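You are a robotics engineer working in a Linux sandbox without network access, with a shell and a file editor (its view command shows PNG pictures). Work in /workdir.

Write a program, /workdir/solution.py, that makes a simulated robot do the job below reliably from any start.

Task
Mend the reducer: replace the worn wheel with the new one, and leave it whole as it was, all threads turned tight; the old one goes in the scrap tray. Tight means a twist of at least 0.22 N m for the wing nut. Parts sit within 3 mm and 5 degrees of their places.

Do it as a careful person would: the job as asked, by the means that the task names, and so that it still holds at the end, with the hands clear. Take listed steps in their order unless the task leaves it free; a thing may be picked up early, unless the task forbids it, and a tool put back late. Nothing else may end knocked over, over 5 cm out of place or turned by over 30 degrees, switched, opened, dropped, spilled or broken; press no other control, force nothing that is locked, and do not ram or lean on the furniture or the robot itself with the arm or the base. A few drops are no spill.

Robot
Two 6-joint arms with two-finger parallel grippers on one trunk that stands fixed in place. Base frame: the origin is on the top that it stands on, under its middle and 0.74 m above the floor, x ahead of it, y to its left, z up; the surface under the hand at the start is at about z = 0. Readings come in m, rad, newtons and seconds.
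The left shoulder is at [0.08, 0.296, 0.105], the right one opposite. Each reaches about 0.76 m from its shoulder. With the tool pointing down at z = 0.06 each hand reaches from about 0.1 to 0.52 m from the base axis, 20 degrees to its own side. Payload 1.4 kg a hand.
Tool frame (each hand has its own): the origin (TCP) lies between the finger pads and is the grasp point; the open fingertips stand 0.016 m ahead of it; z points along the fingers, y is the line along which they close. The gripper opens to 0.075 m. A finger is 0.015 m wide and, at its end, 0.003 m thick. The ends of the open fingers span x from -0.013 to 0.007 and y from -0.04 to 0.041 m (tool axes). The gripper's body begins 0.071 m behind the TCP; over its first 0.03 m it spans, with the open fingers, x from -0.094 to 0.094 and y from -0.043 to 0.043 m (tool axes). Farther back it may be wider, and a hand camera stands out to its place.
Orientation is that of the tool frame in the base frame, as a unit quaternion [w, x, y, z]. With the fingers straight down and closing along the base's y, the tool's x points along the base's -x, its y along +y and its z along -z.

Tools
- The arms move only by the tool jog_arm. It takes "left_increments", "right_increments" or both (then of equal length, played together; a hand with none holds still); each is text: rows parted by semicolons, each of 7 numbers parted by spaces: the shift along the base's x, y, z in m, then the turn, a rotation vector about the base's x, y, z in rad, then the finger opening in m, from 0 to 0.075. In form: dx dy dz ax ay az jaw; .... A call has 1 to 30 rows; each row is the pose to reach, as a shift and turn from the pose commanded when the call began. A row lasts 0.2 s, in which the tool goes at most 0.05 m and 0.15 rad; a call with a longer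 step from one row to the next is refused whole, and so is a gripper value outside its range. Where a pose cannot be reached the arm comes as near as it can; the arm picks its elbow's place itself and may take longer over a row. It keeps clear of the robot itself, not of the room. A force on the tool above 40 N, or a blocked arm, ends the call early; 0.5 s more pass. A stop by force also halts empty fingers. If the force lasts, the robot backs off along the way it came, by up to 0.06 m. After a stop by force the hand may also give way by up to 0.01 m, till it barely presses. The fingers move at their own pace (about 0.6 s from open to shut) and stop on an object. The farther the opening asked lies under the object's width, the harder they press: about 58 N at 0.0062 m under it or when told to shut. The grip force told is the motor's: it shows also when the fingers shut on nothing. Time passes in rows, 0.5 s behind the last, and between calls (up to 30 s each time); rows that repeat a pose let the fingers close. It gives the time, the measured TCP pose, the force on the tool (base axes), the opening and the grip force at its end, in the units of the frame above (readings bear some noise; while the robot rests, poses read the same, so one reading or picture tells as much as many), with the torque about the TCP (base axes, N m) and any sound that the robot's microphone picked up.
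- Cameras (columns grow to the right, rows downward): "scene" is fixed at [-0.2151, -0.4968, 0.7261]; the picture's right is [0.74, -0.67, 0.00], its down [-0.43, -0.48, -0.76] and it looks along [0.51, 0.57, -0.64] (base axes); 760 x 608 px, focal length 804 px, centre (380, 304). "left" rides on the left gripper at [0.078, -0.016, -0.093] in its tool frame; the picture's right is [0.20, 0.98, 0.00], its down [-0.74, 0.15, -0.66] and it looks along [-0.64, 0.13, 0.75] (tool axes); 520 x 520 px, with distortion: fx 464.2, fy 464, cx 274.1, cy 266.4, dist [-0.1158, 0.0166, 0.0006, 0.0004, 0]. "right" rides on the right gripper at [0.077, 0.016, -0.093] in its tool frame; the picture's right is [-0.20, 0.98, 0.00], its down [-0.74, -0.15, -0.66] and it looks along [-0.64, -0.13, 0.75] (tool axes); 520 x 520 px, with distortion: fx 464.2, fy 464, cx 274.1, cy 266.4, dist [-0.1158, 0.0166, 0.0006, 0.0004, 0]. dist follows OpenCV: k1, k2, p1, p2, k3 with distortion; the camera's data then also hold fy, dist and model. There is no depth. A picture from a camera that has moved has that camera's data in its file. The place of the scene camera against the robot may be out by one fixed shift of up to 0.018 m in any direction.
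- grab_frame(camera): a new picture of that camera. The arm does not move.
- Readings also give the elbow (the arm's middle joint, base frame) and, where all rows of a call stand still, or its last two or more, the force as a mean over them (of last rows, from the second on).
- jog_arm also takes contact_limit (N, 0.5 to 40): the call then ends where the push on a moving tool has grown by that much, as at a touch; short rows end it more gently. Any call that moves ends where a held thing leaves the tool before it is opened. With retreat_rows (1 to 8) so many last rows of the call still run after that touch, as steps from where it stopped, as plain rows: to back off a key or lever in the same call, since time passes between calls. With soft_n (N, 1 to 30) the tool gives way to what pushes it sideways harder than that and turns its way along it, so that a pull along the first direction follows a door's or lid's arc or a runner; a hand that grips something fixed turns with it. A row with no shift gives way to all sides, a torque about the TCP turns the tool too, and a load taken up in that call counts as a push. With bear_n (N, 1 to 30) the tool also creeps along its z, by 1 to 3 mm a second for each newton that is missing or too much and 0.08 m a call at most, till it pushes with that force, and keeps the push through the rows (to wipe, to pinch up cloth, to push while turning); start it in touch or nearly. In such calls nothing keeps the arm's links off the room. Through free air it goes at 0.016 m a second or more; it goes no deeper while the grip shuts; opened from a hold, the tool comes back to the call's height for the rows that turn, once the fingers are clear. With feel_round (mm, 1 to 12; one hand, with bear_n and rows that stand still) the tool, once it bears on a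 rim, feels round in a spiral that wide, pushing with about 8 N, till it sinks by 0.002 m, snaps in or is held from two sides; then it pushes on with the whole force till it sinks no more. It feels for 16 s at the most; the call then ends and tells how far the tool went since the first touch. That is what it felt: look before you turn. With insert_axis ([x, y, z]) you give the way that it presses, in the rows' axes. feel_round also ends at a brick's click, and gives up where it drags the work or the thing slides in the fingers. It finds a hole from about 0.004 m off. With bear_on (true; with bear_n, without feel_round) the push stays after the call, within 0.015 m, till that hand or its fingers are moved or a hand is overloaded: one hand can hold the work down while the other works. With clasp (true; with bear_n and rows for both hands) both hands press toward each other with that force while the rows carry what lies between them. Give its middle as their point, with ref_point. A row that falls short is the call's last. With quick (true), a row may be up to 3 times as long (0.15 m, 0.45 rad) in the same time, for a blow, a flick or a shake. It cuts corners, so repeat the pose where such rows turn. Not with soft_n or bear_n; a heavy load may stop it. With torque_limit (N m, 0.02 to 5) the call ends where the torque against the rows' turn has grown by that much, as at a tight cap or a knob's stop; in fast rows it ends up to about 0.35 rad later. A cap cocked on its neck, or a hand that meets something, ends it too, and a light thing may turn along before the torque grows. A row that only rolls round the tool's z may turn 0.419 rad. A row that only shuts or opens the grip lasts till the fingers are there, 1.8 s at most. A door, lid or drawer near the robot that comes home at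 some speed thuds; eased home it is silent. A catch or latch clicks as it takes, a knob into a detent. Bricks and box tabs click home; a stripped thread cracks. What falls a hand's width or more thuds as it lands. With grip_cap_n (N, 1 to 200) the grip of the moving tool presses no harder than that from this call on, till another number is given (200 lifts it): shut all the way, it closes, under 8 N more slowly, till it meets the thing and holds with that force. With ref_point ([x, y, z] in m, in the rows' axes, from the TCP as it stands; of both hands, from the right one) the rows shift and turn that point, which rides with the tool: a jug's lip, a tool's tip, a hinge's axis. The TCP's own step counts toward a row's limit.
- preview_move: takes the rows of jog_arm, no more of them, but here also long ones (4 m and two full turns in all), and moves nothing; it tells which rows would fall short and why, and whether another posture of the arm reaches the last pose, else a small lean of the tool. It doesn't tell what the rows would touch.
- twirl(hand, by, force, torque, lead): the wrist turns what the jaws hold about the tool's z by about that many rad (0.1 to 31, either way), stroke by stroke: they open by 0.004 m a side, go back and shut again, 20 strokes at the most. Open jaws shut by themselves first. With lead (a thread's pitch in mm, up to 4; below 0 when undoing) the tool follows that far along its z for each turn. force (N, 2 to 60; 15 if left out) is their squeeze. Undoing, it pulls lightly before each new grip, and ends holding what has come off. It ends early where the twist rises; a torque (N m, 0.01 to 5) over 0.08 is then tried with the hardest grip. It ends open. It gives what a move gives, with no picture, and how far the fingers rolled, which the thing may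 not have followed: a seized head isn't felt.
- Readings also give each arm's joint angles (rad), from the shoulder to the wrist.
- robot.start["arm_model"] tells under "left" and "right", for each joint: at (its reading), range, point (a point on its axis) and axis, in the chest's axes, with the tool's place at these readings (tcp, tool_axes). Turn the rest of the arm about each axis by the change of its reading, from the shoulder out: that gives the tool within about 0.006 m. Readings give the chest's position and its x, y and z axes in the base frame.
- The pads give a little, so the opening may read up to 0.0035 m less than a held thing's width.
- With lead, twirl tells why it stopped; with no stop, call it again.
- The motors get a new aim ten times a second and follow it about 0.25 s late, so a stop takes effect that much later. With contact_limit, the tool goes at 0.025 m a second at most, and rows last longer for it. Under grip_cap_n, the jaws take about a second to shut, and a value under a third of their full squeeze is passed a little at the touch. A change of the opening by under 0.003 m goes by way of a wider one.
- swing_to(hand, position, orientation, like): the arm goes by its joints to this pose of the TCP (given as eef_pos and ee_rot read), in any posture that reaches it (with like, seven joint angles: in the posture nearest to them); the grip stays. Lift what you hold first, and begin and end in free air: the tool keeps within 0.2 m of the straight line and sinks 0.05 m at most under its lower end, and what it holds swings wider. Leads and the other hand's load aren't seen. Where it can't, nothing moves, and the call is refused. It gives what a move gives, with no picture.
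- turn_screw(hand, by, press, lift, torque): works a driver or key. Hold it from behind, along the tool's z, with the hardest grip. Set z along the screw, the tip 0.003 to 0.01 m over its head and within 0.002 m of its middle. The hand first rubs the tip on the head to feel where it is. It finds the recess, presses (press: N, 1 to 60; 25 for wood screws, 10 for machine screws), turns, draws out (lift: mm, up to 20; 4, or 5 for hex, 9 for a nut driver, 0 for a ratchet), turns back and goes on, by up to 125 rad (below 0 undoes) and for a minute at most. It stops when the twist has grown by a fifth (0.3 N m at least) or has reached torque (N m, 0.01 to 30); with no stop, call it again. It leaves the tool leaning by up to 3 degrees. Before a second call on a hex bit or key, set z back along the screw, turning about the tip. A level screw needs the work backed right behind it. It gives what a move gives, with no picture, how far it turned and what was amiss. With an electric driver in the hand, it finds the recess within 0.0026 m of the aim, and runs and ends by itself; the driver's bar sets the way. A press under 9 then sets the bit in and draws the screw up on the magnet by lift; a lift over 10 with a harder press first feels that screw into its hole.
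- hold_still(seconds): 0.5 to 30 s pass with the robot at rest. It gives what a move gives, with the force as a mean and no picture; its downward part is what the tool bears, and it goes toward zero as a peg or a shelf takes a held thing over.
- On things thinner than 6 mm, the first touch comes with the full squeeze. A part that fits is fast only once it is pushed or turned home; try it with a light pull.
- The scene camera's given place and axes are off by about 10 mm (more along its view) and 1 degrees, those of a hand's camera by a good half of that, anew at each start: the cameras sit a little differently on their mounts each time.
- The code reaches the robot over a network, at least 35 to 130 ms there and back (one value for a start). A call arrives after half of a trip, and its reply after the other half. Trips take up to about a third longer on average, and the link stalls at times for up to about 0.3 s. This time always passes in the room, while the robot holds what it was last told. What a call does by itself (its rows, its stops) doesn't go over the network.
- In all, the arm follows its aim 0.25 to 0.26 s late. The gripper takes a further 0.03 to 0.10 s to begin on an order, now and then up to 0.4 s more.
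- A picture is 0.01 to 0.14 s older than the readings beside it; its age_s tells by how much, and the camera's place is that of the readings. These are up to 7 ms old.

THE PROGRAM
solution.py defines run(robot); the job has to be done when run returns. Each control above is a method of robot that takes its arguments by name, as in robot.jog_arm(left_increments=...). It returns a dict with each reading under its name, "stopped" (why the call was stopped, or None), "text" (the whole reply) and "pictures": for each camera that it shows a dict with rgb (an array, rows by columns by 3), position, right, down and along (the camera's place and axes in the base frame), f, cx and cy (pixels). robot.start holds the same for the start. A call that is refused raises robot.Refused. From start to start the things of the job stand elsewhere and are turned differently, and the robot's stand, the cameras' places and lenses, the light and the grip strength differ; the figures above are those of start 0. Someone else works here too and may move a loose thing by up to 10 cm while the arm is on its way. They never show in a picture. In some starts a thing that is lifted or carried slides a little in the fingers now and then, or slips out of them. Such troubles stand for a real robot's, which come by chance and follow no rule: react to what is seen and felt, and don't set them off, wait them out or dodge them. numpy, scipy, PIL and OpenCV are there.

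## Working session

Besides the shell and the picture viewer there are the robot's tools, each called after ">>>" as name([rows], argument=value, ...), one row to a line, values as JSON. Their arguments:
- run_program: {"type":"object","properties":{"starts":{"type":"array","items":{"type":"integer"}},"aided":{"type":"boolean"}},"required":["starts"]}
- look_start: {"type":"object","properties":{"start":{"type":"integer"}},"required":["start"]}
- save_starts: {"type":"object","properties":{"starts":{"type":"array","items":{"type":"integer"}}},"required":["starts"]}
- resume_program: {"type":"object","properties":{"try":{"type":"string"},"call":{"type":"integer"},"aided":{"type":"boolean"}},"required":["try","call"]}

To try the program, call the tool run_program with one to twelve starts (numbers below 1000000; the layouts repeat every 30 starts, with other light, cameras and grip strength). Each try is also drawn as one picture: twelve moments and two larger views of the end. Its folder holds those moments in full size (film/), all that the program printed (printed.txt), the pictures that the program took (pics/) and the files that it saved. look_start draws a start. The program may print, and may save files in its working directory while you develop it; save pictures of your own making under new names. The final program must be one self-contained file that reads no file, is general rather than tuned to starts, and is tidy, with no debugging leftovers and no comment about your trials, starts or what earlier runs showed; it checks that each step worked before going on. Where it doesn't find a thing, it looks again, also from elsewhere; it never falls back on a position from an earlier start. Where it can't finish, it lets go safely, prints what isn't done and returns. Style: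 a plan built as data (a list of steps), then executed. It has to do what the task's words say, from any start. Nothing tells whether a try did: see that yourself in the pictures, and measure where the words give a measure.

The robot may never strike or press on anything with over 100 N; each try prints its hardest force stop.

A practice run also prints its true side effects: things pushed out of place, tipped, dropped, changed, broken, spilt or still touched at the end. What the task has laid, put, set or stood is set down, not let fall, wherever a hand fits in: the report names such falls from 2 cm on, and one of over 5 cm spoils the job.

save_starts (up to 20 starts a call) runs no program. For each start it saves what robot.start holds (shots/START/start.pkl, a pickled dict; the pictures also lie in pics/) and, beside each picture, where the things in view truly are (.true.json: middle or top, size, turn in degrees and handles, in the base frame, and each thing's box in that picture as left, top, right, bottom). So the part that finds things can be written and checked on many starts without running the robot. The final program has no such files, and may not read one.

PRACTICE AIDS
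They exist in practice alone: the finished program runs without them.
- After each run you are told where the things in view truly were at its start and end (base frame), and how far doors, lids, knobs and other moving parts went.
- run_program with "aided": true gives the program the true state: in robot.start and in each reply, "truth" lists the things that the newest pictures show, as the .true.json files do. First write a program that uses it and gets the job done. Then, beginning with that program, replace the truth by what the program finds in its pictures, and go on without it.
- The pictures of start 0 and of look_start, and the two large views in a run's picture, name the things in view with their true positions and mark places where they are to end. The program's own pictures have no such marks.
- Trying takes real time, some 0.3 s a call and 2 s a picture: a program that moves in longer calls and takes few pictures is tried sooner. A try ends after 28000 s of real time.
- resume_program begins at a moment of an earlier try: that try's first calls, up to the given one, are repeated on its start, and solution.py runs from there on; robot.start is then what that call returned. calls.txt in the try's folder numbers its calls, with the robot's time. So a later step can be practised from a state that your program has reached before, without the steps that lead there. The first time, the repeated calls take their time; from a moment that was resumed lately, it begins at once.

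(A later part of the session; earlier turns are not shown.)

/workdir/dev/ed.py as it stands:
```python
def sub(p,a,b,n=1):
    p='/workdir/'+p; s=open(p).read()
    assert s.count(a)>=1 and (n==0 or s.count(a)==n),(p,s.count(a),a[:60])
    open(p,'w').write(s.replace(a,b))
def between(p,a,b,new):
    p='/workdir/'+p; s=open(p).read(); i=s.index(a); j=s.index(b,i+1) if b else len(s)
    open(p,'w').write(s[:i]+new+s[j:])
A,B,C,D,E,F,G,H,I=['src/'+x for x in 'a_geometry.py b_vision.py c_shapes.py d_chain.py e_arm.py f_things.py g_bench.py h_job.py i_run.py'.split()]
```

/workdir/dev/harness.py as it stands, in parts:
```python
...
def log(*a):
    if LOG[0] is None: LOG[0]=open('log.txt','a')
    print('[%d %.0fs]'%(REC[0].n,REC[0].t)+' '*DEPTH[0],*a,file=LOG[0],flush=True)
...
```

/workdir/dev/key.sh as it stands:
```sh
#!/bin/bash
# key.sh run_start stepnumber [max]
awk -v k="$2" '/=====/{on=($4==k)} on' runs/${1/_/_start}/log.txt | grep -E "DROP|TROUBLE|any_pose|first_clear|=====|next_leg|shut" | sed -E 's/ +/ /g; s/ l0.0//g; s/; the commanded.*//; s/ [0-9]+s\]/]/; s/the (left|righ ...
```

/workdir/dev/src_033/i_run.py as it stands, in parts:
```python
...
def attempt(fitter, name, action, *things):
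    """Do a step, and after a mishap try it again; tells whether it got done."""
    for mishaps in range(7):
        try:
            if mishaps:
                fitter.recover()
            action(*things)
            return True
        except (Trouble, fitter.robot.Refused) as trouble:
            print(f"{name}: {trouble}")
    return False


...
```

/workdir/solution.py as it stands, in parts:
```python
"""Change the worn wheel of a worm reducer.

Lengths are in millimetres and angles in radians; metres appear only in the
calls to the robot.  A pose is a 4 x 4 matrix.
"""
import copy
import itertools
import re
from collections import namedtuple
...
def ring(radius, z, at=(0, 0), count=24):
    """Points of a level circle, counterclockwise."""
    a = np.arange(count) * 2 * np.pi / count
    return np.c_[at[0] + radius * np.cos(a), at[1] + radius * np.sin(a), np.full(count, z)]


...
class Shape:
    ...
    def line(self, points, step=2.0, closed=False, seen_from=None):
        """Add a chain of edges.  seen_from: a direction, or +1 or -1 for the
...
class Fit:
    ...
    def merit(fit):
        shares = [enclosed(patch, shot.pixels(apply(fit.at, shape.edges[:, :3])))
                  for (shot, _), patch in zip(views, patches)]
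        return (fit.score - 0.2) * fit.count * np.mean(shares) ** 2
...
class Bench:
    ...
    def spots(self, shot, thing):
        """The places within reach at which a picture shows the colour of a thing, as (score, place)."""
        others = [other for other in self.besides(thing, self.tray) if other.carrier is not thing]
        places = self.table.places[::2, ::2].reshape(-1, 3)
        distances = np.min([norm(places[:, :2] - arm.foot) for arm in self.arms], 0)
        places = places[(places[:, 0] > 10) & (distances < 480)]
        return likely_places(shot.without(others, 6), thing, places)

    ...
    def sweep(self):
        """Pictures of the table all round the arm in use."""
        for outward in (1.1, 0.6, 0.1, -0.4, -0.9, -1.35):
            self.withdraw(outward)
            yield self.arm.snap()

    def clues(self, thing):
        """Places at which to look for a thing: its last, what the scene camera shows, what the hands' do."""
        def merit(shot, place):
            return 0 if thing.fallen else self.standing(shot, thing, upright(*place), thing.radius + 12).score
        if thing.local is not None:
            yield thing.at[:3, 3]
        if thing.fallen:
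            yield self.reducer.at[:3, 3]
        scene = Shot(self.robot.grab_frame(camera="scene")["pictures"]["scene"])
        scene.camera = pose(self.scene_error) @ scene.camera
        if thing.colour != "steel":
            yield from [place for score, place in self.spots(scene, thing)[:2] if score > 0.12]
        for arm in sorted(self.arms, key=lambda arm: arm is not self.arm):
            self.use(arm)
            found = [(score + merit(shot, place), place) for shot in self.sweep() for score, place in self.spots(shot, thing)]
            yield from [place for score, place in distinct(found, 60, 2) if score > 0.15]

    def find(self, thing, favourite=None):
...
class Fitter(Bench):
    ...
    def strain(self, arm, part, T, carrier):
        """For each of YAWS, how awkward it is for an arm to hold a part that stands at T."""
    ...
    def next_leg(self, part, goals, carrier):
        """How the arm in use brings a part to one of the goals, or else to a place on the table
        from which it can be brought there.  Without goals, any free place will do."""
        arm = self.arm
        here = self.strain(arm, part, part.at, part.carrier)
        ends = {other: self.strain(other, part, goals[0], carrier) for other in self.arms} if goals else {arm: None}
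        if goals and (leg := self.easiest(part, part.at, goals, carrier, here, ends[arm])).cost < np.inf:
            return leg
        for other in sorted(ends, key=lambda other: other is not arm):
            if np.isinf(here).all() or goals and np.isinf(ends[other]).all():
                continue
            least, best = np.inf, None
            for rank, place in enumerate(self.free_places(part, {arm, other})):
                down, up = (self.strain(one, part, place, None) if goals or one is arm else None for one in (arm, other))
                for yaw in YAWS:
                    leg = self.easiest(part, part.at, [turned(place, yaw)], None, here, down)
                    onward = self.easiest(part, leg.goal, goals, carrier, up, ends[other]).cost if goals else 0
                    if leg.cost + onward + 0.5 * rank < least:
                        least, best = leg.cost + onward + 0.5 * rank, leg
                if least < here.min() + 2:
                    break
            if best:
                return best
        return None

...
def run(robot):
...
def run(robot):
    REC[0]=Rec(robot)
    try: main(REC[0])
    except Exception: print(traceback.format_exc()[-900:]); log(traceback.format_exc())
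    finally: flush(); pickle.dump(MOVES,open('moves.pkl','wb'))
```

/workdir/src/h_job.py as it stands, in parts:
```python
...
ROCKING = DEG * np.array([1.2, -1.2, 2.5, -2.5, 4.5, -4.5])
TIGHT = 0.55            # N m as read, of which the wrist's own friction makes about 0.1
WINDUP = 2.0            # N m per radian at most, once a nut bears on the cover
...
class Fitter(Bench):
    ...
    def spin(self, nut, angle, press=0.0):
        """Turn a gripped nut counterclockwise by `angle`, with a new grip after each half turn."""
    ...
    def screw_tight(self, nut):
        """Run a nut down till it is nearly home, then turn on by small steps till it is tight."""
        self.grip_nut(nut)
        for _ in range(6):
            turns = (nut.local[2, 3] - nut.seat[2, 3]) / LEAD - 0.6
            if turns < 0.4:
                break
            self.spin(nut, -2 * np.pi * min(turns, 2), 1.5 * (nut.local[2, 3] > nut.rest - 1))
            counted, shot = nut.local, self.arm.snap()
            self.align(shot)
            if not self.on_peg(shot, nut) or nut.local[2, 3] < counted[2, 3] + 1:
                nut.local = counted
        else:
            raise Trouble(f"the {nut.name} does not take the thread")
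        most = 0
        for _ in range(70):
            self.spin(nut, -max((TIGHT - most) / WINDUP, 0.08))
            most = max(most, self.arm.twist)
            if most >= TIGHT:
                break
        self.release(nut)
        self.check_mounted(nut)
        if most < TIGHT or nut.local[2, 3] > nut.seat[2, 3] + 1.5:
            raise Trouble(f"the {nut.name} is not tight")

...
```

>>> run_program(starts=[220,221,222,223,224,225,226,227,228,229,230,233], aided=true)

```text
start 220: the program ran to its end; ended at 809 s after 523 calls; force stops 0; side effects: none; picture: runs/034_start220/film.png
truly, at the start (base frame, m): keyed shaft middle [0.22, 0.15, 0.047], turned -180.0 degrees; new wheel middle [0.199, 0.012, 0.016], turned 126.0 degrees; side cover middle [0.22, 0.15, 0.061], turned -90.0 degrees; wing nut middle [0.18, 0.19, 0.069], turned -90.0 degrees; wing nut middle [0.26, 0.11, 0.069], turned -90.0 degrees; scrap tray middle [0.336, -0.199, 0.018], turned -123.0 degrees; reducer housing middle [0.227, 0.14, 0.036], turned -90.0 degrees; leaflet middle [0.465, 0.17, 0.133], turned -100.0 degrees
truly, at the end (base frame, m): keyed shaft middle [0.22, 0.15, 0.047], turned 180.0 degrees; side cover middle [0.22, 0.15, 0.061], turned -90.0 degrees; wing nut middle [0.18, 0.19, 0.069], turned 93.0 degrees; wing nut middle [0.26, 0.11, 0.069], turned -85.0 degrees; worn wheel middle [0.339, -0.202, 0.02], turned 77.0 degrees; scrap tray top [0.336, -0.199, 0.004], turned -123.0 degrees; scrap tray middle [0.336, -0.199, 0.018], turned -123.0 degrees; reducer housing middle [0.227, 0.14, 0.036], turned -90.0 degrees; leaflet middle [0.465, 0.17, 0.133], turned -100.0 degrees
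end: call 523, 809 s (real 1385)

start 221: the program ran to its end; ended at 885 s after 581 calls; force stops 0; side effects: none; picture: runs/034_start221/film.png
truly, at the start (base frame, m): keyed shaft middle [0.17, 0.2, 0.047], turned -180.0 degrees; new wheel middle [0.141, 0.01, 0.016], turned -69.0 degrees; side cover middle [0.17, 0.2, 0.061], turned -90.0 degrees; wing nut middle [0.13, 0.24, 0.069], turned -90.0 degrees; wing nut middle [0.21, 0.16, 0.069], turned -90.0 degrees; scrap tray top [0.289, -0.135, 0.004], turned -74.0 degrees; leaflet middle [0.406, 0.234, 0.133], turned -100.0 degrees; reducer housing middle [0.177, 0.19, 0.036], turned -90.0 degrees; scrap tray middle [0.289, -0.135, 0.018], turned -74.0 degrees
truly, at the end (base frame, m): keyed shaft middle [0.172, 0.201, 0.047], turned 177.0 degrees; side cover middle [0.172, 0.201, 0.061], turned -93.0 degrees; wing nut middle [0.135, 0.243, 0.069], turned 82.0 degrees; wing nut middle [0.21, 0.159, 0.069], turned 77.0 degrees; leaflet middle [0.406, 0.234, 0.133], turned -100.0 degrees; reducer housing middle [0.179, 0.191, 0.036], turned -93.0 degrees; scrap tray middle [0.289, -0.135, 0.018], turned -74.0 degrees
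end: call 581, 885 s (real 1676)

start 222: the program ran to its end; ended at 829 s after 546 calls; force stops 0; side effects: none; picture: runs/034_start222/film.png
truly, at the start (base frame, m): keyed shaft middle [0.22, 0.15, 0.047], turned -180.0 degrees; new wheel middle [0.256, -0.017, 0.016], turned -101.0 degrees; side cover middle [0.22, 0.15, 0.061], turned -90.0 degrees; wing nut middle [0.18, 0.19, 0.069], turned -90.0 degrees; wing nut middle [0.26, 0.11, 0.069], turned -90.0 degrees; scrap tray top [0.226, -0.175, 0.004], turned -95.0 degrees; leaflet middle [0.432, 0.176, 0.133], turned -89.0 degrees; reducer housing middle [0.227, 0.14, 0.036], turned -90.0 degrees; scrap tray middle [0.226, -0.175, 0.018], turned -95.0 degrees
truly, at the end (base frame, m): keyed shaft middle [0.22, 0.15, 0.047], turned -180.0 degrees; side cover middle [0.22, 0.15, 0.061], turned -90.0 degrees; wing nut middle [0.26, 0.11, 0.069], turned -83.0 degrees; worn wheel middle [0.225, -0.177, 0.02], turned 94.0 degrees; scrap tray top [0.226, -0.175, 0.004], turned -95.0 degrees; scrap tray middle [0.226, -0.175, 0.018], turned -95.0 degrees; reducer housing middle [0.227, 0.14, 0.036], turned -90.0 degrees; leaflet middle [0.432, 0.176, 0.133], turned -89.0 degrees
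end: call 546, 829 s (real 1406)

start 223: the program ran to its end; ended at 855 s after 588 calls; force stops 0; side effects: none; picture: runs/034_start223/film.png
truly, at the start (base frame, m): keyed shaft middle [0.22, 0.05, 0.047], turned -180.0 degrees; new wheel middle [0.256, -0.101, 0.016], turned 32.0 degrees; side cover middle [0.22, 0.05, 0.061], turned -90.0 degrees; wing nut middle [0.18, 0.09, 0.069], turned -90.0 degrees; wing nut middle [0.26, 0.01, 0.069], turned -90.0 degrees; scrap tray top [0.309, -0.249, 0.004], turned -89.0 degrees; scrap tray middle [0.309, -0.249, 0.018], turned -89.0 degrees; leaflet middle [0.473, 0.137, 0.133], turned -81.0 degrees; reducer housing middle [0.227, 0.04, 0.036], turned -90.0 degrees
truly, at the end (base frame, m): keyed shaft middle [0.22, 0.05, 0.047], turned 180.0 degrees; side cover middle [0.22, 0.05, 0.061], turned -90.0 degrees; wing nut middle [0.18, 0.09, 0.069], turned 70.0 degrees; wing nut middle [0.26, 0.01, 0.069], turned 82.0 degrees; worn wheel middle [0.313, -0.25, 0.02], turned 61.0 degrees; scrap tray top [0.309, -0.249, 0.004], turned -89.0 degrees; scrap tray middle [0.309, -0.249, 0.018], turned -89.0 degrees; leaflet middle [0.473, 0.137, 0.133], turned -81.0 degrees; reducer housing middle [0.227, 0.04, 0.036], turned -90.0 degrees
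end: call 588, 855 s (real 1500)

start 224: the program ran to its end; ended at 981 s after 678 calls; force stops 0; side effects: none; picture: runs/034_start224/film.png
truly, at the start (base frame, m): keyed shaft middle [0.22, 0.05, 0.047], turned -180.0 degrees; new wheel middle [0.078, -0.078, 0.016], turned -171.0 degrees; side cover middle [0.22, 0.05, 0.061], turned -90.0 degrees; wing nut middle [0.18, 0.09, 0.069], turned -90.0 degrees; wing nut middle [0.26, 0.01, 0.069], turned -90.0 degrees; scrap tray top [0.247, -0.281, 0.004], turned -61.0 degrees; scrap tray middle [0.247, -0.281, 0.018], turned -61.0 degrees; leaflet middle [0.451, 0.134, 0.133], turned -91.0 degrees; reducer housing middle [0.227, 0.04, 0.036], turned -90.0 degrees
truly, at the end (base frame, m): keyed shaft middle [0.22, 0.05, 0.047], turned -177.0 degrees; side cover middle [0.22, 0.05, 0.061], turned -90.0 degrees; wing nut middle [0.18, 0.09, 0.069], turned 73.0 degrees; wing nut middle [0.26, 0.01, 0.069], turned 93.0 degrees; worn wheel middle [0.249, -0.283, 0.02], turned 58.0 degrees; scrap tray top [0.247, -0.281, 0.004], turned -61.0 degrees; scrap tray middle [0.247, -0.281, 0.018], turned -61.0 degrees; leaflet middle [0.451, 0.134, 0.133], turned -91.0 degrees; reducer housing middle [0.227, 0.04, 0.036], turned -90.0 degrees
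take off the cover: the left arm was stopped: stopped in row 3 (left hand): the held thing left the tool; the commanded pose is now the measured one
fit the new wheel: the new wheel has slipped
fit the new wheel: the left arm was stopped: stopped in row 1 (left hand): the held thing left the tool; the commanded pose is now the measured one
end: call 678, 980 s (real 1720)

start 225: the program ran to its end; ended at 797 s after 517 calls; force stops 0; side effects: none; picture: runs/034_start225/film.png
truly, at the start (base frame, m): keyed shaft middle [0.22, 0.15, 0.047], turned -180.0 degrees; new wheel middle [0.344, 0.152, 0.016], turned 9.0 degrees; side cover middle [0.22, 0.15, 0.061], turned -90.0 degrees; wing nut middle [0.18, 0.19, 0.069], turned -90.0 degrees; wing nut middle [0.26, 0.11, 0.069], turned -90.0 degrees; scrap tray top [0.174, -0.099, 0.004], turned 100.0 degrees; leaflet middle [0.539, 0.143, 0.133], turned -88.0 degrees; reducer housing middle [0.227, 0.14, 0.036], turned -90.0 degrees; scrap tray middle [0.174, -0.099, 0.018], turned 100.0 degrees
truly, at the end (base frame, m): keyed shaft middle [0.22, 0.15, 0.047], turned -180.0 degrees; side cover middle [0.22, 0.15, 0.061], turned -90.0 degrees; wing nut middle [0.18, 0.19, 0.069], turned 93.0 degrees; wing nut middle [0.26, 0.11, 0.069], turned -84.0 degrees; worn wheel middle [0.174, -0.1, 0.02], turned 150.0 degrees; scrap tray top [0.174, -0.099, 0.004], turned 100.0 degrees; reducer housing middle [0.227, 0.14, 0.036], turned -90.0 degrees; scrap tray middle [0.174, -0.099, 0.018], turned 100.0 degrees; leaflet middle [0.539, 0.143, 0.133], turned -88.0 degrees
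end: call 517, 797 s (real 1405)

start 226: the program ran to its end; ended at 829 s after 558 calls; force stops 0; side effects: none; picture: runs/034_start226/film.png
truly, at the start (base frame, m): keyed shaft middle [0.22, 0.15, 0.047], turned -180.0 degrees; new wheel middle [0.282, 0.0, 0.016], turned 49.0 degrees; side cover middle [0.22, 0.15, 0.061], turned -90.0 degrees; wing nut middle [0.18, 0.19, 0.069], turned -90.0 degrees; wing nut middle [0.26, 0.11, 0.069], turned -90.0 degrees; scrap tray middle [0.311, -0.201, 0.018], turned -91.0 degrees; leaflet middle [0.491, 0.252, 0.133], turned -74.0 degrees; reducer housing middle [0.227, 0.14, 0.036], turned -90.0 degrees
truly, at the end (base frame, m): keyed shaft middle [0.22, 0.15, 0.047], turned 180.0 degrees; side cover middle [0.22, 0.15, 0.061], turned -90.0 degrees; wing nut middle [0.18, 0.19, 0.069], turned 79.0 degrees; wing nut middle [0.26, 0.11, 0.069], turned 90.0 degrees; worn wheel middle [0.313, -0.202, 0.02], turned 99.0 degrees; scrap tray top [0.311, -0.201, 0.004], turned -91.0 degrees; scrap tray middle [0.311, -0.201, 0.018], turned -91.0 degrees; reducer housing middle [0.227, 0.14, 0.036], turned -90.0 degrees; leaflet middle [0.491, 0.252, 0.133], turned -74.0 degrees
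end: call 558, 829 s (real 1419)

start 227: the program ran to its end; ended at 750 s after 512 calls; force stops 0; side effects: none; picture: runs/034_start227/film.png
truly, at the start (base frame, m): keyed shaft middle [0.22, -0.15, 0.047], turned -180.0 degrees; new wheel middle [0.162, -0.023, 0.016], turned 53.0 degrees; side cover middle [0.22, -0.15, 0.061], turned -90.0 degrees; wing nut middle [0.18, -0.11, 0.069], turned -90.0 degrees; wing nut middle [0.26, -0.19, 0.069], turned -90.0 degrees; scrap tray top [0.185, -0.517, 0.004], turned -123.0 degrees; leaflet middle [0.514, -0.207, 0.133], turned -86.0 degrees; reducer housing middle [0.227, -0.16, 0.036], turned -90.0 degrees; scrap tray middle [0.185, -0.517, 0.018], turned -123.0 degrees
truly, at the end (base frame, m): keyed shaft middle [0.22, -0.15, 0.047], turned 180.0 degrees; side cover middle [0.22, -0.15, 0.061], turned -90.0 degrees; wing nut middle [0.18, -0.11, 0.069], turned 11.0 degrees; wing nut middle [0.26, -0.19, 0.069], turned -17.0 degrees; worn wheel middle [0.184, -0.517, 0.02], turned 77.0 degrees; reducer housing middle [0.227, -0.16, 0.036], turned -90.0 degrees; scrap tray middle [0.185, -0.517, 0.018], turned -123.0 degrees; leaflet middle [0.514, -0.207, 0.133], turned -86.0 degrees
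end: call 512, 750 s (real 1332)

start 228: the program ran to its end; ended at 860 s after 604 calls; force stops 0; side effects: none; picture: runs/034_start228/film.png
truly, at the start (base frame, m): keyed shaft middle [0.22, 0.05, 0.047], turned -180.0 degrees; new wheel middle [0.2, -0.091, 0.016], turned 124.0 degrees; side cover middle [0.22, 0.05, 0.061], turned -90.0 degrees; wing nut middle [0.18, 0.09, 0.069], turned -90.0 degrees; wing nut middle [0.26, 0.01, 0.069], turned -90.0 degrees; scrap tray top [0.304, -0.261, 0.004], turned -82.0 degrees; scrap tray middle [0.304, -0.261, 0.018], turned -82.0 degrees; leaflet middle [0.545, 0.126, 0.133], turned -88.0 degrees; reducer housing middle [0.227, 0.04, 0.036], turned -90.0 degrees
truly, at the end (base frame, m): keyed shaft middle [0.22, 0.05, 0.047], turned 180.0 degrees; side cover middle [0.22, 0.05, 0.061], turned -90.0 degrees; wing nut middle [0.18, 0.09, 0.069], turned 78.0 degrees; wing nut middle [0.26, 0.01, 0.069], turned 80.0 degrees; worn wheel middle [0.302, -0.262, 0.02], turned 88.0 degrees; scrap tray top [0.304, -0.261, 0.004], turned -82.0 degrees; scrap tray middle [0.304, -0.261, 0.018], turned -82.0 degrees; reducer housing middle [0.227, 0.04, 0.036], turned -90.0 degrees; leaflet middle [0.545, 0.126, 0.133], turned -88.0 degrees
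end: call 604, 860 s (real 1528)

start 229: the program ran to its end; ended at 799 s after 551 calls; force stops 0; side effects: none; picture: runs/034_start229/film.png
truly, at the start (base frame, m): keyed shaft middle [0.22, 0.15, 0.047], turned -180.0 degrees; new wheel middle [0.335, -0.015, 0.016], turned 113.0 degrees; side cover middle [0.22, 0.15, 0.061], turned -90.0 degrees; wing nut middle [0.18, 0.19, 0.069], turned -90.0 degrees; wing nut middle [0.26, 0.11, 0.069], turned -90.0 degrees; leaflet middle [0.505, 0.205, 0.133], turned -91.0 degrees; scrap tray middle [0.337, -0.194, 0.018], turned -105.0 degrees; reducer housing middle [0.227, 0.14, 0.036], turned -90.0 degrees
truly, at the end (base frame, m): keyed shaft middle [0.22, 0.15, 0.047], turned 180.0 degrees; side cover middle [0.22, 0.15, 0.061], turned -90.0 degrees; wing nut middle [0.18, 0.19, 0.069], turned 93.0 degrees; wing nut middle [0.26, 0.11, 0.069], turned -86.0 degrees; worn wheel middle [0.339, -0.196, 0.02], turned 104.0 degrees; scrap tray top [0.337, -0.194, 0.004], turned -105.0 degrees; scrap tray middle [0.337, -0.194, 0.018], turned -105.0 degrees; reducer housing middle [0.227, 0.14, 0.036], turned -90.0 degrees; leaflet middle [0.505, 0.205, 0.133], turned -91.0 degrees
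end: call 551, 799 s (real 1377)

start 230: the program ran to its end; ended at 864 s after 560 calls; force stops 0; side effects: none; picture: runs/034_start230/film.png
truly, at the start (base frame, m): keyed shaft middle [0.22, 0.1, 0.047], turned -180.0 degrees; new wheel middle [0.251, -0.071, 0.016], turned -124.0 degrees; side cover middle [0.22, 0.1, 0.061], turned -90.0 degrees; wing nut middle [0.18, 0.14, 0.069], turned -90.0 degrees; wing nut middle [0.26, 0.06, 0.069], turned -90.0 degrees; scrap tray top [0.216, -0.239, 0.004], turned -78.0 degrees; leaflet middle [0.542, 0.185, 0.133], turned -94.0 degrees; scrap tray middle [0.216, -0.239, 0.018], turned -78.0 degrees; reducer housing middle [0.227, 0.09, 0.036], turned -90.0 degrees
truly, at the end (base frame, m): keyed shaft middle [0.22, 0.1, 0.047], turned 180.0 degrees; side cover middle [0.22, 0.1, 0.061], turned -90.0 degrees; wing nut middle [0.18, 0.14, 0.069], turned 84.0 degrees; wing nut middle [0.26, 0.06, 0.069], turned -96.0 degrees; worn wheel middle [0.218, -0.241, 0.02], turned 101.0 degrees; scrap tray middle [0.216, -0.239, 0.018], turned -78.0 degrees; reducer housing middle [0.227, 0.09, 0.036], turned -90.0 degrees; leaflet middle [0.542, 0.185, 0.133], turned -94.0 degrees
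end: call 560, 864 s (real 1499)

start 233: the program ran to its end; ended at 834 s after 597 calls; force stops 0; side effects: none; picture: runs/034_start233/film.png
truly, at the start (base frame, m): keyed shaft middle [0.22, 0.05, 0.047], turned -180.0 degrees; new wheel middle [0.063, 0.155, 0.016], turned 44.0 degrees; side cover middle [0.22, 0.05, 0.061], turned -90.0 degrees; wing nut middle [0.18, 0.09, 0.069], turned -90.0 degrees; wing nut middle [0.26, 0.01, 0.069], turned -90.0 degrees; scrap tray top [0.254, -0.185, 0.004], turned 46.0 degrees; scrap tray middle [0.254, -0.185, 0.018], turned 46.0 degrees; leaflet middle [0.551, 0.084, 0.133], turned -92.0 degrees; reducer housing middle [0.227, 0.04, 0.036], turned -90.0 degrees
truly, at the end (base frame, m): keyed shaft middle [0.22, 0.05, 0.047], turned 180.0 degrees; side cover middle [0.22, 0.05, 0.061], turned -90.0 degrees; wing nut middle [0.18, 0.09, 0.069], turned 74.0 degrees; wing nut middle [0.26, 0.01, 0.069], turned 80.0 degrees; worn wheel middle [0.252, -0.187, 0.02], turned 85.0 degrees; scrap tray top [0.254, -0.185, 0.004], turned 46.0 degrees; scrap tray middle [0.254, -0.185, 0.018], turned 46.0 degrees; reducer housing middle [0.227, 0.04, 0.036], turned -90.0 degrees; leaflet middle [0.551, 0.084, 0.133], turned -92.0 degrees
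end: call 597, 834 s (real 1583)
```

View /workdir/runs/034_start221/film.png

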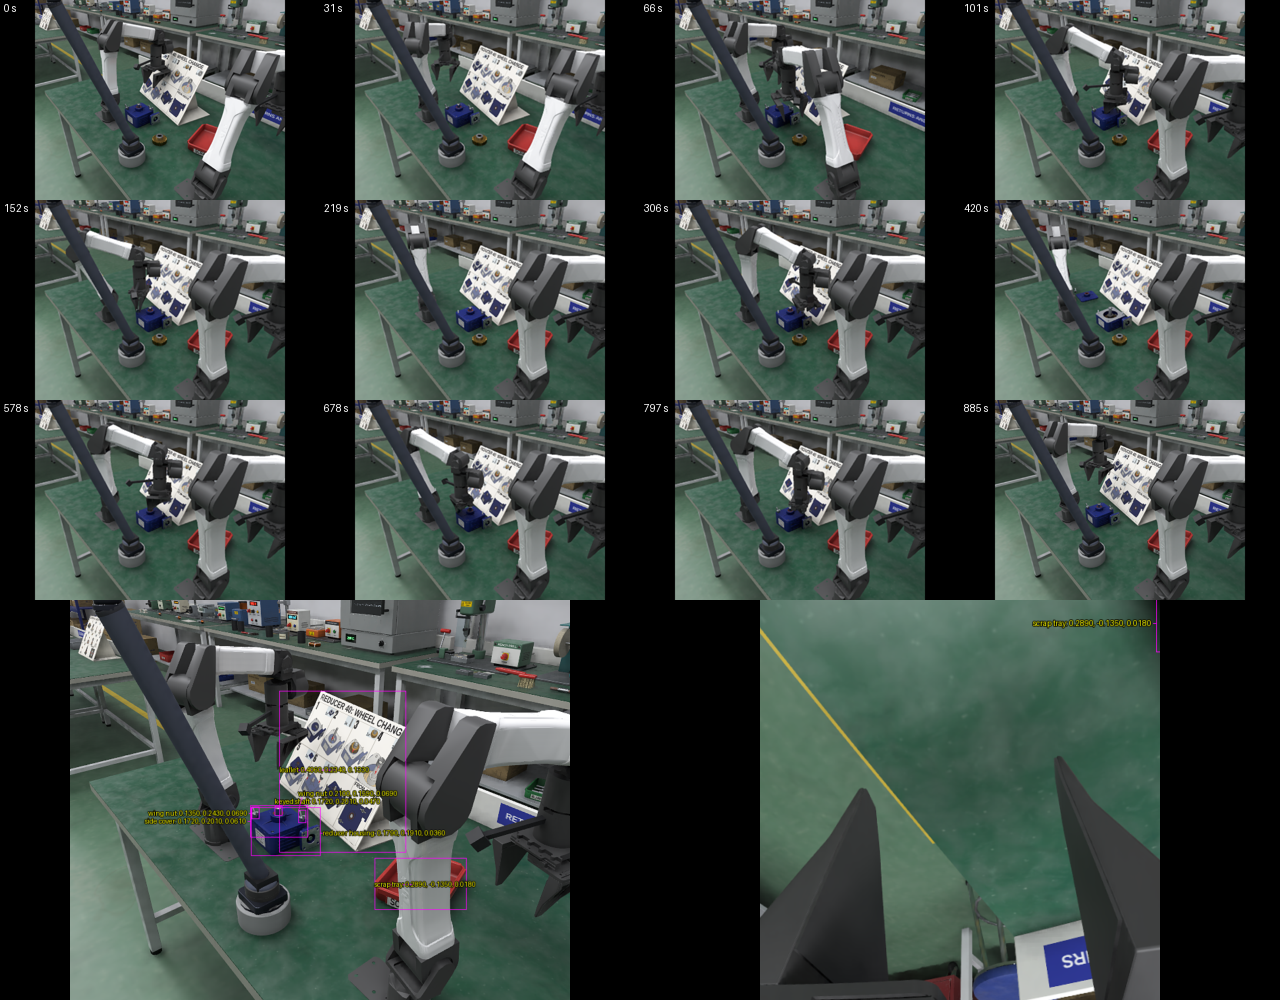

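```bash
cd /workdir; grep -hE "leant|blocked|out of reach|thud|crack|sound" runs/034_*/log.txt | cut -c1-170 | head; for r in runs/034_*; do echo $r $(grep -E "on_peg True.*(new wheel|spacer)" $r/log.txt | tail -2 | sed -E 's/.*n[0-9]+ //; s/ +/ /g; s/ l0.0//' | cut -c1-70) $(grep -B8 -E "===== (15|17)" $r/log.txt | grep " spin" | grep -oE "M [0-9.]+" | awk '$2>=0.55'); done; dev/key.sh 034_224 7;  dev/key.sh 034_224 10
```

```text
[559 851s]  ! jog_arm: left hand out of reach, approached as far as the arm can: row 2 (row 2: the arm would meet the robot's body; short by 0.003 m and 0.0 rad)
runs/034_start220 new wheel [220.9 146.1 18. ] y-179.9 TRUE [220 150 18] y-180.0 l0 spacer [221.2 146. 49.3] y-0.3 TRUE [220 150 50] y-90.0 l0 M 0.58 M 0.58
runs/034_start221 new wheel [183.6 141. 18. ] y179.2 TRUE [192 140 18] y178.0 l0 spacer [183.5 140.9 50.1] y-0.8 TRUE [193 140 50] y-89.0 l0 M 0.61 M 0.66
runs/034_start222 new wheel [205.8 139.6 18. ] y179.2 TRUE [220 150 18] y180.0 l0 spacer [205.8 139.7 49.9] y-0.6 TRUE [220 150 50] y-90.0 l0 M 0.65 M 0.58
runs/034_start223 new wheel [219. 47.1 17.8] y-179.9 TRUE [220 50 18] y180.0 l0 spacer [219.3 46.9 50.1] y-0.1 TRUE [220 50 50] y-89.0 l0 M 0.62 M 0.58
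runs/034_start224 new wheel [233.9 54.1 17.5] y-179.5 TRUE [220 50 18] y180.0 l0 spacer [234.2 53.8 50.2] y0.4 TRUE [220 50 50] y-90.0 l0 M 0.61 M 0.55
runs/034_start225 new wheel [207.3 151.3 17.9] y-178.2 TRUE [220 150 18] y-179.0 l0 spacer [207.1 151. 50.5] y0.5 TRUE [220 150 50] y-90.0 l0 M 0.56 M 0.64
runs/034_start226 new wheel [201. 150.3 17.9] y-179.9 TRUE [220 150 18] y180.0 l0 spacer [201.4 150.4 51.3] y0.1 TRUE [220 150 50] y-89.0 l0 M 0.69 M 0.58
runs/034_start227 new wheel [ 227.9 -149.8 18. ] y-179.6 TRUE [220 -150 18] y-180.0 l0 spacer [ 227.9 -150.3 49.2] y0.0 TRUE [220 -150 50] y-90.0 l0 M 0.73 M 0.59
runs/034_start228 new wheel [231.4 55.3 17.8] y-179.2 TRUE [220 50 18] y180.0 l0 spacer [231.6 55.4 49.7] y0.4 TRUE [220 50 50] y-90.0 l0 M 0.56 M 0.59
runs/034_start229 new wheel [211.6 146.9 18.4] y179.4 TRUE [220 150 18] y180.0 l0 spacer [211.9 146.8 49.5] y-0.5 TRUE [220 150 50] y-90.0 l0 M 0.58 M 0.58
runs/034_start230 new wheel [216.4 99.1 17.5] y-179.8 TRUE [220 100 18] y180.0 l0 spacer [216.4 99. 50.3] y0.0 TRUE [220 100 50] y-90.0 l0 M 0.57 M 0.67
runs/034_start233 new wheel [222.4 54.5 17.6] y-179.0 TRUE [220 50 18] y-180.0 l0 spacer [222.3 54.4 50.4] y0.3 TRUE [220 50 50] y-90.0 l0 M 0.57 M 0.97
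[166] ===== 7 take off the cover
[171] next_leg cost 0.1 grip 315 goal [276. 204. 0.] y20.0 None cover [234. 54.1 47.9] y0.1
[180] shut left hand [234. 54.8 74.3] y-44.9 l0.3 w 37.3 calls 1 cover [234. 54.1 47.9] y0.0
[182] !!!! TROUBLE  in row 3 (left hand): the held thing left the tool
[193] next_leg cost 0.1 grip 315 goal [276. 204. 0.] y20.0 None cover [234. 54.1 47.9] y0.1
[203] shut left hand [233.8 54.1 73.6] y-44.8 l0.1 w 37.3 calls 1 cover [233.9 54. 47.9] y0.2
[296] ===== 10 fit the new wheel
[303] next_leg cost 0.2 grip 100 goal [233.8 54.2 18. ] y-179.5 reducer new wheel [ 90.5 -74.4 0.9] y-170.0
[309] shut left hand [ 90.8 -74.8 35.4] y-69.9 l0.1 w 29.2 calls 1 new wheel [ 90.1 -74.8 2. ] y-170.0
[313] !!!! TROUBLE the new wheel has slipped
[314] !!!! TROUBLE  in row 1 (left hand): the held thing left the tool
[329] any_pose sc 0.61 n919 tilt 11 [215.1 19.8 70.8] TRUE [201 16 48] y-173.0 l10
[330] first_clear hand [217. 23.1 90.4] y-64.5 l10.8 w 29.3 cost 0.02 of best 0.02 part tilt 0
[335] shut left hand [216.3 23.3 91.6] y-64.6 l10.4 w 29.3 calls 1 new wheel [213.6 17. 56.4] y176.5 l10.4
[337] first_clear hand [112. 76. 35.] y-80.0 w 29.3 cost 0.00 of best 0.00 part tilt 0
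[352] any_pose sc 0.68 n963 tilt 1 [114. 74.9 14.3] TRUE [99 72 0] y172.0 l0
[356] next_leg cost 0.0 grip 120 goal [233.7 54.1 18. ] y-179.5 reducer new wheel [113.3 74.8 -0.2] y172.2
[363] shut left hand [112.8 74.4 33.8] y-67.9 l0.2 w 29.3 calls 1 new wheel [112.4 74.7 0.5] y172.0
```

```bash
cd /workdir; grep -il "crack" runs/*/log.txt runs/*/printed.txt 2>/dev/null | head; for f in runs/*/log.txt; do grep " spin" $f | grep -oE "M [0-9.]+" | awk -v f=$f '$2>=0.8{print f,$2}'; done | sort -k2 -n | tail -12; grep -B16 -E "===== 17" runs/034_start233/log.txt | grep " spin" | sed -E 's/ +/ /g' | cut -c1-110; grep -h "=====" runs/034_start233/log.txt | tail -5
```

```text
runs/032_start200/log.txt 0.84
runs/024_start73/log.txt 0.92
runs/030_start143/log.txt 0.96
runs/023_start53/log.txt 0.97
runs/034_start233/log.txt 0.97
[580 813s] spin by -0.17 M 0.09 w 12.7 second wing nut [261.1 13.3 58. ] y156.8 l0.0
[581 814s] spin by -0.17 M 0.09 w 12.7 second wing nut [261.1 13.3 58. ] y147.4 l0.0
[582 815s] spin by -0.17 M 0.12 w 12.7 second wing nut [261.1 13.3 58. ] y137.9 l0.0
[583 816s] spin by -0.17 M 0.17 w 12.7 second wing nut [261.1 13.3 58. ] y128.5 l0.0
[584 816s] spin by -0.17 M 0.17 w 12.7 second wing nut [261.1 13.3 58. ] y119.0 l0.0
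[585 817s] spin by -0.17 M 0.09 w 12.7 second wing nut [261.1 13.3 58. ] y109.6 l0.0
[586 818s] spin by -0.17 M 0.17 w 12.7 second wing nut [261.1 13.3 58. ] y100.1 l0.0
[587 819s] spin by -0.17 M 0.19 w 12.7 second wing nut [261.1 13.3 58. ] y90.7 l0.0
[588 820s] spin by -0.17 M 0.23 w 12.7 second wing nut [261.1 13.3 58. ] y81.2 l0.0
[589 820s] spin by -0.16 M 0.27 w 12.7 second wing nut [261.1 13.3 58. ] y72.0 l0.0
[590 821s] spin by -0.14 M 0.43 w 12.7 second wing nut [261.1 13.3 58. ] y64.0 l0.0
[591 822s] spin by -0.08 M 0.47 w 12.7 second wing nut [261.1 13.3 58. ] y59.4 l0.0
[592 823s] spin by -0.08 M 0.97 w 13.0 second wing nut [261.1 13.3 58. ] y54.8 l0.0
[418 577s] ===== 14 tighten the first wing nut
[495 690s] ===== 15 put on the second wing nut
[519 716s] ===== 16 tighten the second wing nut
[596 828s] ===== 17 leave the reducer where it stood
[596 828s] ===== 18 take the hand away
```

```bash
cd /workdir; python3 - <<'E'
import glob,re,numpy as np
rows=[]
for f in sorted(glob.glob('runs/02[4-9]_*/log.txt')+glob.glob('runs/03*/log.txt')):
    for sec in re.split(r'===== ',open(f).read()):
        if sec[:2] in('14','16'):
            m=[(float(a),float(b)) for a,b in re.findall(r'spin +by (\S+) M (\S+)',sec)]
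            if m and m[-1][1]>=0.55: rows.append((f[5:-8],m))
print(len(rows))
idle=[np.median([b for a,b in m[:-5] if abs(a)<0.3]) for f,m in rows]; print('idle median',np.percentile(idle,[0,5,50,95,100]).round(2))
idle=[np.max([b for a,b in m[:-5] if abs(a)<0.3]) for f,m in rows]; print('idle max',np.percentile(idle,[0,5,50,95,100]).round(2))
for f,m in sorted(rows,key=lambda r:r[1][-2][1])[:6]: print(f,m[-5:])
for i in np.argsort(idle)[-4:]: print(rows[i][0],[b for a,b in rows[i][1][-22:]])
E
```

```text
113
idle median [0.07 0.07 0.09 0.11 0.14]
idle max [0.13 0.17 0.27 0.39 0.52]
032_start193 [(-0.19, 0.15), (-0.19, 0.25), (-0.15, 0.29), (-0.13, 0.22), (-0.13, 0.57)]
033_start202 [(-0.16, 0.27), (-0.14, 0.41), (-0.08, 0.28), (-0.08, 0.28), (-0.08, 0.58)]
024_start78 [(-0.2, 0.17), (-0.19, 0.24), (-0.16, 0.23), (-0.16, 0.31), (-0.12, 0.69)]
033_start194 [(-0.14, 0.24), (-0.14, 0.48), (-0.08, 0.29), (-0.08, 0.34), (-0.08, 0.66)]
034_start224 [(-0.16, 0.28), (-0.14, 0.3), (-0.13, 0.42), (-0.08, 0.36), (-0.08, 0.55)]
030_start155 [(-0.16, 0.29), (-0.13, 0.37), (-0.09, 0.45), (-0.08, 0.4), (-0.08, 0.58)]
033_start191 [0.08, 0.09, 0.04, 0.07, 0.06, 0.06, 0.07, 0.1, 0.08, 0.11, 0.07, 0.06, 0.11, 0.17, 0.23, 0.37, 0.42, 0.36, 0.42, 0.48, 0.5, 0.6]
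032_start194 [0.09, 0.09, 0.08, 0.11, 0.09, 0.09, 0.07, 0.06, 0.12, 0.06, 0.06, 0.2, 0.16, 0.31, 0.36, 0.31, 0.44, 0.49, 0.47, 0.54, 0.47, 0.67]
032_start198 [0.07, 0.05, 0.11, 0.09, 0.08, 0.05, 0.07, 0.12, 0.09, 0.07, 0.09, 0.08, 0.11, 0.14, 0.23, 0.31, 0.47, 0.46, 0.45, 0.52, 0.54, 0.69]
032_start200 [0.06, 0.08, 0.08, 0.06, 0.07, 0.08, 0.11, 0.06, 0.12, 0.11, 0.17, 0.23, 0.41, 0.37, 0.36, 0.52, 0.5, 0.53, 0.54, 0.43, 0.46, 0.84]
```

```bash
cd /workdir; python3 - <<'E'
exec(open('/workdir/dev/ed.py').read())
sub(H,'''        most = 0
        for _ in range(70):
            self.spin(nut, -max((TIGHT - most) / WINDUP, 0.08))
            most = max(most, self.arm.twist)
            if most >= TIGHT:
                break
''','''        highest = [0, 0]
        for _ in range(70):
            self.spin(nut, -max((TIGHT - max(highest)) / WINDUP, 0.08))
            highest = sorted([*highest, self.arm.twist])[1:]
            if np.mean(highest) >= TIGHT:
                break
''')
sub(H,"if most < TIGHT or","if np.mean(highest) < TIGHT or")
sub(H,"TIGHT = 0.55            # N m as read, of which the wrist's own friction makes about 0.1","TIGHT = 0.52            # N m as the mean of two readings, of which the wrist's own friction makes about 0.1")
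sub(I,"except (Trouble, fitter.robot.Refused) as trouble:","except Exception as trouble:")
E
sed -n '22,200p' src/a_geometry.py; cat src/c_shapes.py src/d_chain.py; awk 'length>120{print FILENAME": "FNR": "length}' src/*.py; cat src/*.py > /tmp/all.py; python3 - <<'E'
import re,ast
s=open('/tmp/all.py').read()
names={n.name for n in ast.walk(ast.parse(s)) if isinstance(n,(ast.FunctionDef,ast.ClassDef))}|set(re.findall(r'^([A-Z_]+) =',s,re.M))|set(re.findall(r'self\.(\w+)',s))
print([n for n in names if len(re.findall(r'\b'+n+r'\b',s))<2])
E
```

```text
class Trouble(Exception):
    """A step did not work."""


def rot(vector):
    return cv2.Rodrigues(np.asarray(vector, float))[0]


def rotvec(R):
    return Rotation.from_matrix(R).as_rotvec()


def rz(angle):
    return rot([0, 0, angle])


def pose(p=(0, 0, 0), R=np.eye(3)):
    T = np.eye(4)
    T[:3, :3], T[:3, 3] = R, p
    return T


def upright(x, y, z=0.0, yaw=0.0):
    return pose([x, y, z], rz(yaw))


def inv(T):
    return pose(-T[:3, :3].T @ T[:3, 3], T[:3, :3].T)


def apply(T, points):
    return np.asarray(points, float) @ T[:3, :3].T + T[:3, 3]


def gap(A, B):
    """The shift and the turn, in outer axes, that bring pose B to pose A."""
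    return np.r_[A[:3, 3] - B[:3, 3], rotvec(A[:3, :3] @ B[:3, :3].T)]


def nudged(T, step):
    """Pose T after a shift and a turn about its own origin, in outer axes."""
    return pose(T[:3, 3] + step[:3], rot(step[3:]) @ T[:3, :3])


def raised(T, height):
    return pose(T[:3, 3] + height * UP, T[:3, :3])


def yaw_of(T):
    return np.arctan2(-T[0, 1], T[1, 1])


def level(T):
    """Pose T without its lean."""
    return upright(*T[:3, 3], yaw_of(T))


def turned(T, angle):
    return nudged(T, [0, 0, 0, 0, 0, angle])


def heading(angle):
    return np.array([np.cos(angle), np.sin(angle)])


def angle_of(vector):
    return np.arctan2(vector[1], vector[0])


def lean_of(T):
    return np.arccos(np.clip(T[2, 2], -1, 1))


def wrap(angle, period=2 * np.pi):
    return (angle + period / 2) % period - period / 2


def norm(vectors):
    return np.linalg.norm(vectors, axis=-1)


def unit(vectors):
    return vectors / np.maximum(norm(vectors), 1e-9)[..., None]


def ring(radius, z, at=(0, 0), count=24):
    """Points of a level circle, counterclockwise."""
    a = np.arange(count) * 2 * np.pi / count
    return np.c_[at[0] + radius * np.cos(a), at[1] + radius * np.sin(a), np.full(count, z)]


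def rounded_square(half, radius, z):
    """Points of a level square with round corners, counterclockwise."""
    a = np.linspace(0, np.pi / 2, 6)
    corner = np.c_[half - radius + radius * np.cos(a), half - radius + radius * np.sin(a), np.full(6, z)]
    return np.vstack([corner @ rz(k * np.pi / 2).T for k in range(4)])


def box(xs, ys, zs):
    return np.array(list(itertools.product(xs, ys, zs)), float)


# ---------------------------------------------------------------- the hand and the parts

TIP = 14.5              # the fingertips, ahead of the TCP
PADS = 8                # where the fingers bear on a part, ahead of the TCP


def finger_shape(jaw):
    """Both fingers in the tool's axes."""
    shape = Shape()
    for side in (-1, 1):
        def placed(points):
            return (np.array(points, float) + [0, jaw / 2, 0]) * [1, side, 1]
        shape.line(placed([(5.72, 2.95, 13.4), (5.78, 7.59, -12.7), (5.97, 20.9, -45)]), 1.7)
        shape.line(placed([(5.72, 0.6, 14.4), (5.72, 2.2, 14.4)]), 0.4)
        shape.line(placed([(4.7, 0.08, 14.6), (-5.5, 0.08, 14.6)]), 1, seen_from=[0, -side, 0])
        shape.line(placed([(-5.5, 0.08, 14.6), (-18.6, 0.11, 0), (-54.85, 2.6, -40)]), 3, seen_from=[0, -side, 0])
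        knee = box((-30, 5.8), (0, 7.6), [-12.7])
        shape.body(placed(box((-5.5, 5.7), (0, 3), [TIP])), placed(knee))
        shape.body(placed(knee), placed(box((-70, 6), (2, 27), [-58])))
    return shape


def hand_points(jaw):
    """Points on the underside of the fingers, the gripper and its camera, in the tool's axes."""
    fingers = [box(np.linspace(1.2 * (z - TIP) - 8, 6, 8), np.linspace(-1, 1, 7) * (jaw / 2 + thickness), [z])
               for z, thickness in [(TIP, 3), (0, 5.5), (-13, 8), (-25, 13), (-37, 18), (-49, 23)]]
    body = box(np.linspace(-96, 6, 9), np.linspace(-1, 1, 9) * max(43, jaw / 2 + 27), [-60])
    camera = box(np.linspace(20, 125, 8), (-30, -15, 0, 15, 30), [-71])
    return np.vstack([*fingers, body, camera])


STUDS = [(-40, 40), (40, -40)]
DOWELS = [(-40, -40), (40, 40)]


def housing_shape():
    """The open reducer; its origin is on the table under the shaft."""
    shape = Shape().line(rounded_square(51.13, 10.2, 52), 3, True).circle(33.88, 52, count=64)
    shape.circle(6, 90.2, seen_from=1).circle(7.5, 88.6, seen_from=-1)
    shape.line([(-52.3, -22.2, 10.15), (-52.3, 22.2, 10.15), (-52.3, 22.2, 42.8), (-52.3, -22.2, 42.8)],
               3, True, [-1, 0, -0.2])
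    for k in range(4):
        corner = [(x, y, z) for x, y in [(0, 49), (49, 0), (51, 45), (45, 51)] for z in (0, 51)]
        for wall in (corner, box((34.5, 51.5), (-43, 43), (0, 51))):
            shape.body(wall @ rz(k * np.pi / 2).T)
    for at in STUDS:
        shape.post(3, 52, 71, at)
    return shape.post(7.5, 20, 88.7).body(box((17, 66), (-76, -50), (0, 48)))


def cover_shape(holes=True):
    shape = Shape().line(rounded_square(51.95, 11, 10), 3, True).circle(12.87, 26, count=32).circle(9.45, 26)
    shape.circle(19, 25.15, seen_from=1).circle(18.87, 10, seen_from=1)
    for at in (STUDS + DOWELS) * holes:
        shape.circle(3.3, 9.65, at, 16)
    return shape.post(19, 10, 25).body(rounded_square(51.9, 10.2, 3), rounded_square(51.9, 10.2, 9))


def closed_shape():
    """The reducer with its cover on."""
    shape = housing_shape().add(cover_shape(holes=False), upright(0, 0, 48))
    for at in DOWELS:
        shape.circle(2, 57.25, at, 12)
    return shape


def wheel_shape(root, crest):
    """A wheel with its keyway along x; root and crest are half the width of a tooth."""
    shape = Shape().circle(15, 30.93, count=48, seen_from=1).circle(14.15, 32, count=48, seen_from=-1)
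    shape.line(ring(7.98, 31.87, count=36)[2:-1], 9, seen_from=1).line(ring(7.69, 31.17, count=36)[2:-1], 9, seen_from=-1)
    shape.line([(8.4, -2.28, 32), (10, -2.28, 32), (10, 2.28, 32), (8.4, 2.28, 32)], 0.45)
    for k in range(30):
        R = rz((12 * k - 0.4) * DEG).T
        for side in (-1, 1):
            shape.line(np.array([(28, side * root, 16.6), (30.6, side * crest, 16.6)]) @ R, 1.3, seen_from=UP)
    return shape.post(14.5, 16, 31).post(27, 0, 16)


def fallen_wheel_shape(root, crest):
    """A wheel with the edges of its side and its underside too."""
    shape = wheel_shape(root, crest).circle(15, 0, count=48).circle(7.8, 0, count=32).circle(15, 16.6, count=48)
    for k in range(30):
        R = rz((12 * k - 0.4) * DEG).T
        for side in (-1, 1):
            shape.line(np.array([(28, side * root, 0), (30.6, side * crest, 0)]) @ R, 1.3, seen_from=-UP)
            shape.line(box([30.6], [side * crest], (1, 16)) @ R, 5, seen_from=R[0])
    return shape


def spacer_shape():
    shape = Shape().circle(11, 11.55, count=40, seen_from=1).circle(10.68, 12, count=40, seen_from=-1)
    shape.circle(7.88, 11.5, count=32, seen_from=1).circle(7.7, 11.22, count=32, seen_from=-1)
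    return shape.circle(11, 0.5, seen_from=1).post(10.8, 0, 11)


def nut_shape():
    """A wing nut with its wings along x."""
    shape = Shape().circle(7, 11.1, count=32, seen_from=1).circle(6.12, 12.3, count=32, seen_from=-1)
    shape.circle(3.5, 11.86, count=20).circle(6.9, 0.2, seen_from=1)
    wing = [(6, 4), (12.5, 7), (17.8, 15), (16.3, 20.8), (12.2, 21.3), (5.3, 12)]
    for end in (-1, 1):
        top = np.array([(11.95, -1.78, 21.56), (16.86, -1.78, 21.09), (16.86, 1.78, 21.09), (11.95, 1.78, 21.56)])
        shape.line(top * [end, 1, 1], 1, True)
        for side in (-1.6, 1.6):
            shape.line([(5.25 * end, side, 13.5), (11.95 * end, side, 21.56)], 1.5)
        shape.body([(x * end, y, z) for x, z in wing for y in (-1.4, 1.4)])
    return shape.post(6.8, 0, 10.3)


def tray_shape():
    shape = Shape()
    for k, (half, length) in enumerate([(62, 68), (77, 53)] * 2):
        R = rz(k * np.pi / 2).T
        shape.line(box([half], (-length, length), [35]) @ R, 4)
        shape.line(box([half + 6.8], (-length, length), [34.5]) @ R, 2, seen_from=0.1 * UP - R[0])
        shape.body(box((half + 0.5, half + 6), (-length - 9, length + 9), (0, 34)) @ R)
    return shape.body(box((-62, 62), (-77, 77), (0, 4)))


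# ---------------------------------------------------------------- the arms

JOINTS = [0, 1, 3, 4, 5, 6]


class Chain:
    """The kinematics of one arm, as the robot tells them."""

    def __init__(self, start, side):
        model = start["arm_model"][side]
        chest = np.array(start["chest position"])
        self.at = np.array(model["at"])[JOINTS]
        self.range = np.array(model["range"])[JOINTS]
        self.points = 1000 * (np.array(model["point"])[JOINTS] + chest)
        self.axes = unit(np.array(model["axis"])[JOINTS])
        axes = Rotation.from_matrix(np.transpose(model["tool_axes"])).as_matrix()
        self.tool = pose(1000 * (model["tcp"] + chest), axes)

    def forward(self, q):
        """The tool's pose, and a point and the direction of each joint's axis."""
        T, points, axes = np.eye(4), [], []
        for point, axis, angle in zip(self.points, self.axes, q - self.at):
            points.append(apply(T, point))
            axes.append(T[:3, :3] @ axis)
            R = rot(axis * angle)
            T = T @ pose(point - R @ point, R)
        return T @ self.tool, np.array(points), np.array(axes)

    def solve(self, T, q):
        """Joint angles near q that bring the tool to T, or None."""
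        q = np.array(q, float)
        scale = np.r_[np.full(3, 0.003), np.ones(3)]
        for _ in range(25):
            tool, points, axes = self.forward(q)
            error = gap(T, tool) * scale
            if np.abs(error).max() < 1e-5:
                return q
            J = (np.c_[np.cross(axes, tool[:3, 3] - points), axes] * scale).T
            step = np.linalg.solve(J.T @ J + 1e-5 * np.eye(6), J.T @ error)
            q += step / max(1, np.abs(step).max() / 0.5)
        return None


src/c_shapes.py: 70: 122
src/g_bench.py: 293: 126
src/h_job.py: 78: 121
['run']
```

```bash
cd /workdir; python3 - <<'E'
exec(open('/workdir/dev/ed.py').read())
sub(C,'''    shape.line(ring(7.98, 31.87, count=36)[2:-1], 9, seen_from=1).line(ring(7.69, 31.17, count=36)[2:-1], 9, seen_from=-1)
''','''    shape.line(ring(7.98, 31.87, count=36)[2:-1], 9, seen_from=1)
    shape.line(ring(7.69, 31.17, count=36)[2:-1], 9, seen_from=-1)
''')
sub(G,'''            found = [(score + merit(shot, place), place) for shot in self.sweep() for score, place in self.spots(shot, thing)]
''','''            found = [(score + merit(shot, place), place)
                     for shot in self.sweep() for score, place in self.spots(shot, thing)]
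''')
sub(H,'''                down, up = (self.strain(one, part, place, None) if goals or one is arm else None for one in (arm, other))
''','''                down = self.strain(arm, part, place, None)
                up = down if other is arm else self.strain(other, part, place, None)
''')
sub(A,'''"""Change the worn wheel of a worm reducer.

''','''"""Change the worn wheel of a worm reducer.

The job is a list of steps (make_plan, at the end), which run() works through.  Things are found
by laying the edges of their shapes on the pictures of the hand cameras, and the same pictures of
the reducer tell each arm where its tool truly is.  Every step looks or feels whether it worked;
after a mishap the hand gets clear, the part is looked for anew and the step is tried again.

''')
E
cat src/*.py > solution.py; python3 -c "
import ast;s=open('/workdir/solution.py').read();ast.parse(s);print(len(s.splitlines()))"; grep -nE "open\(|truth|pickle|start [0-9]|trial|TODO" solution.py; cp solution.py dev/final_035.py; rm -rf dev/src_035; cp -r src dev/src_035
```

```text
1987
```

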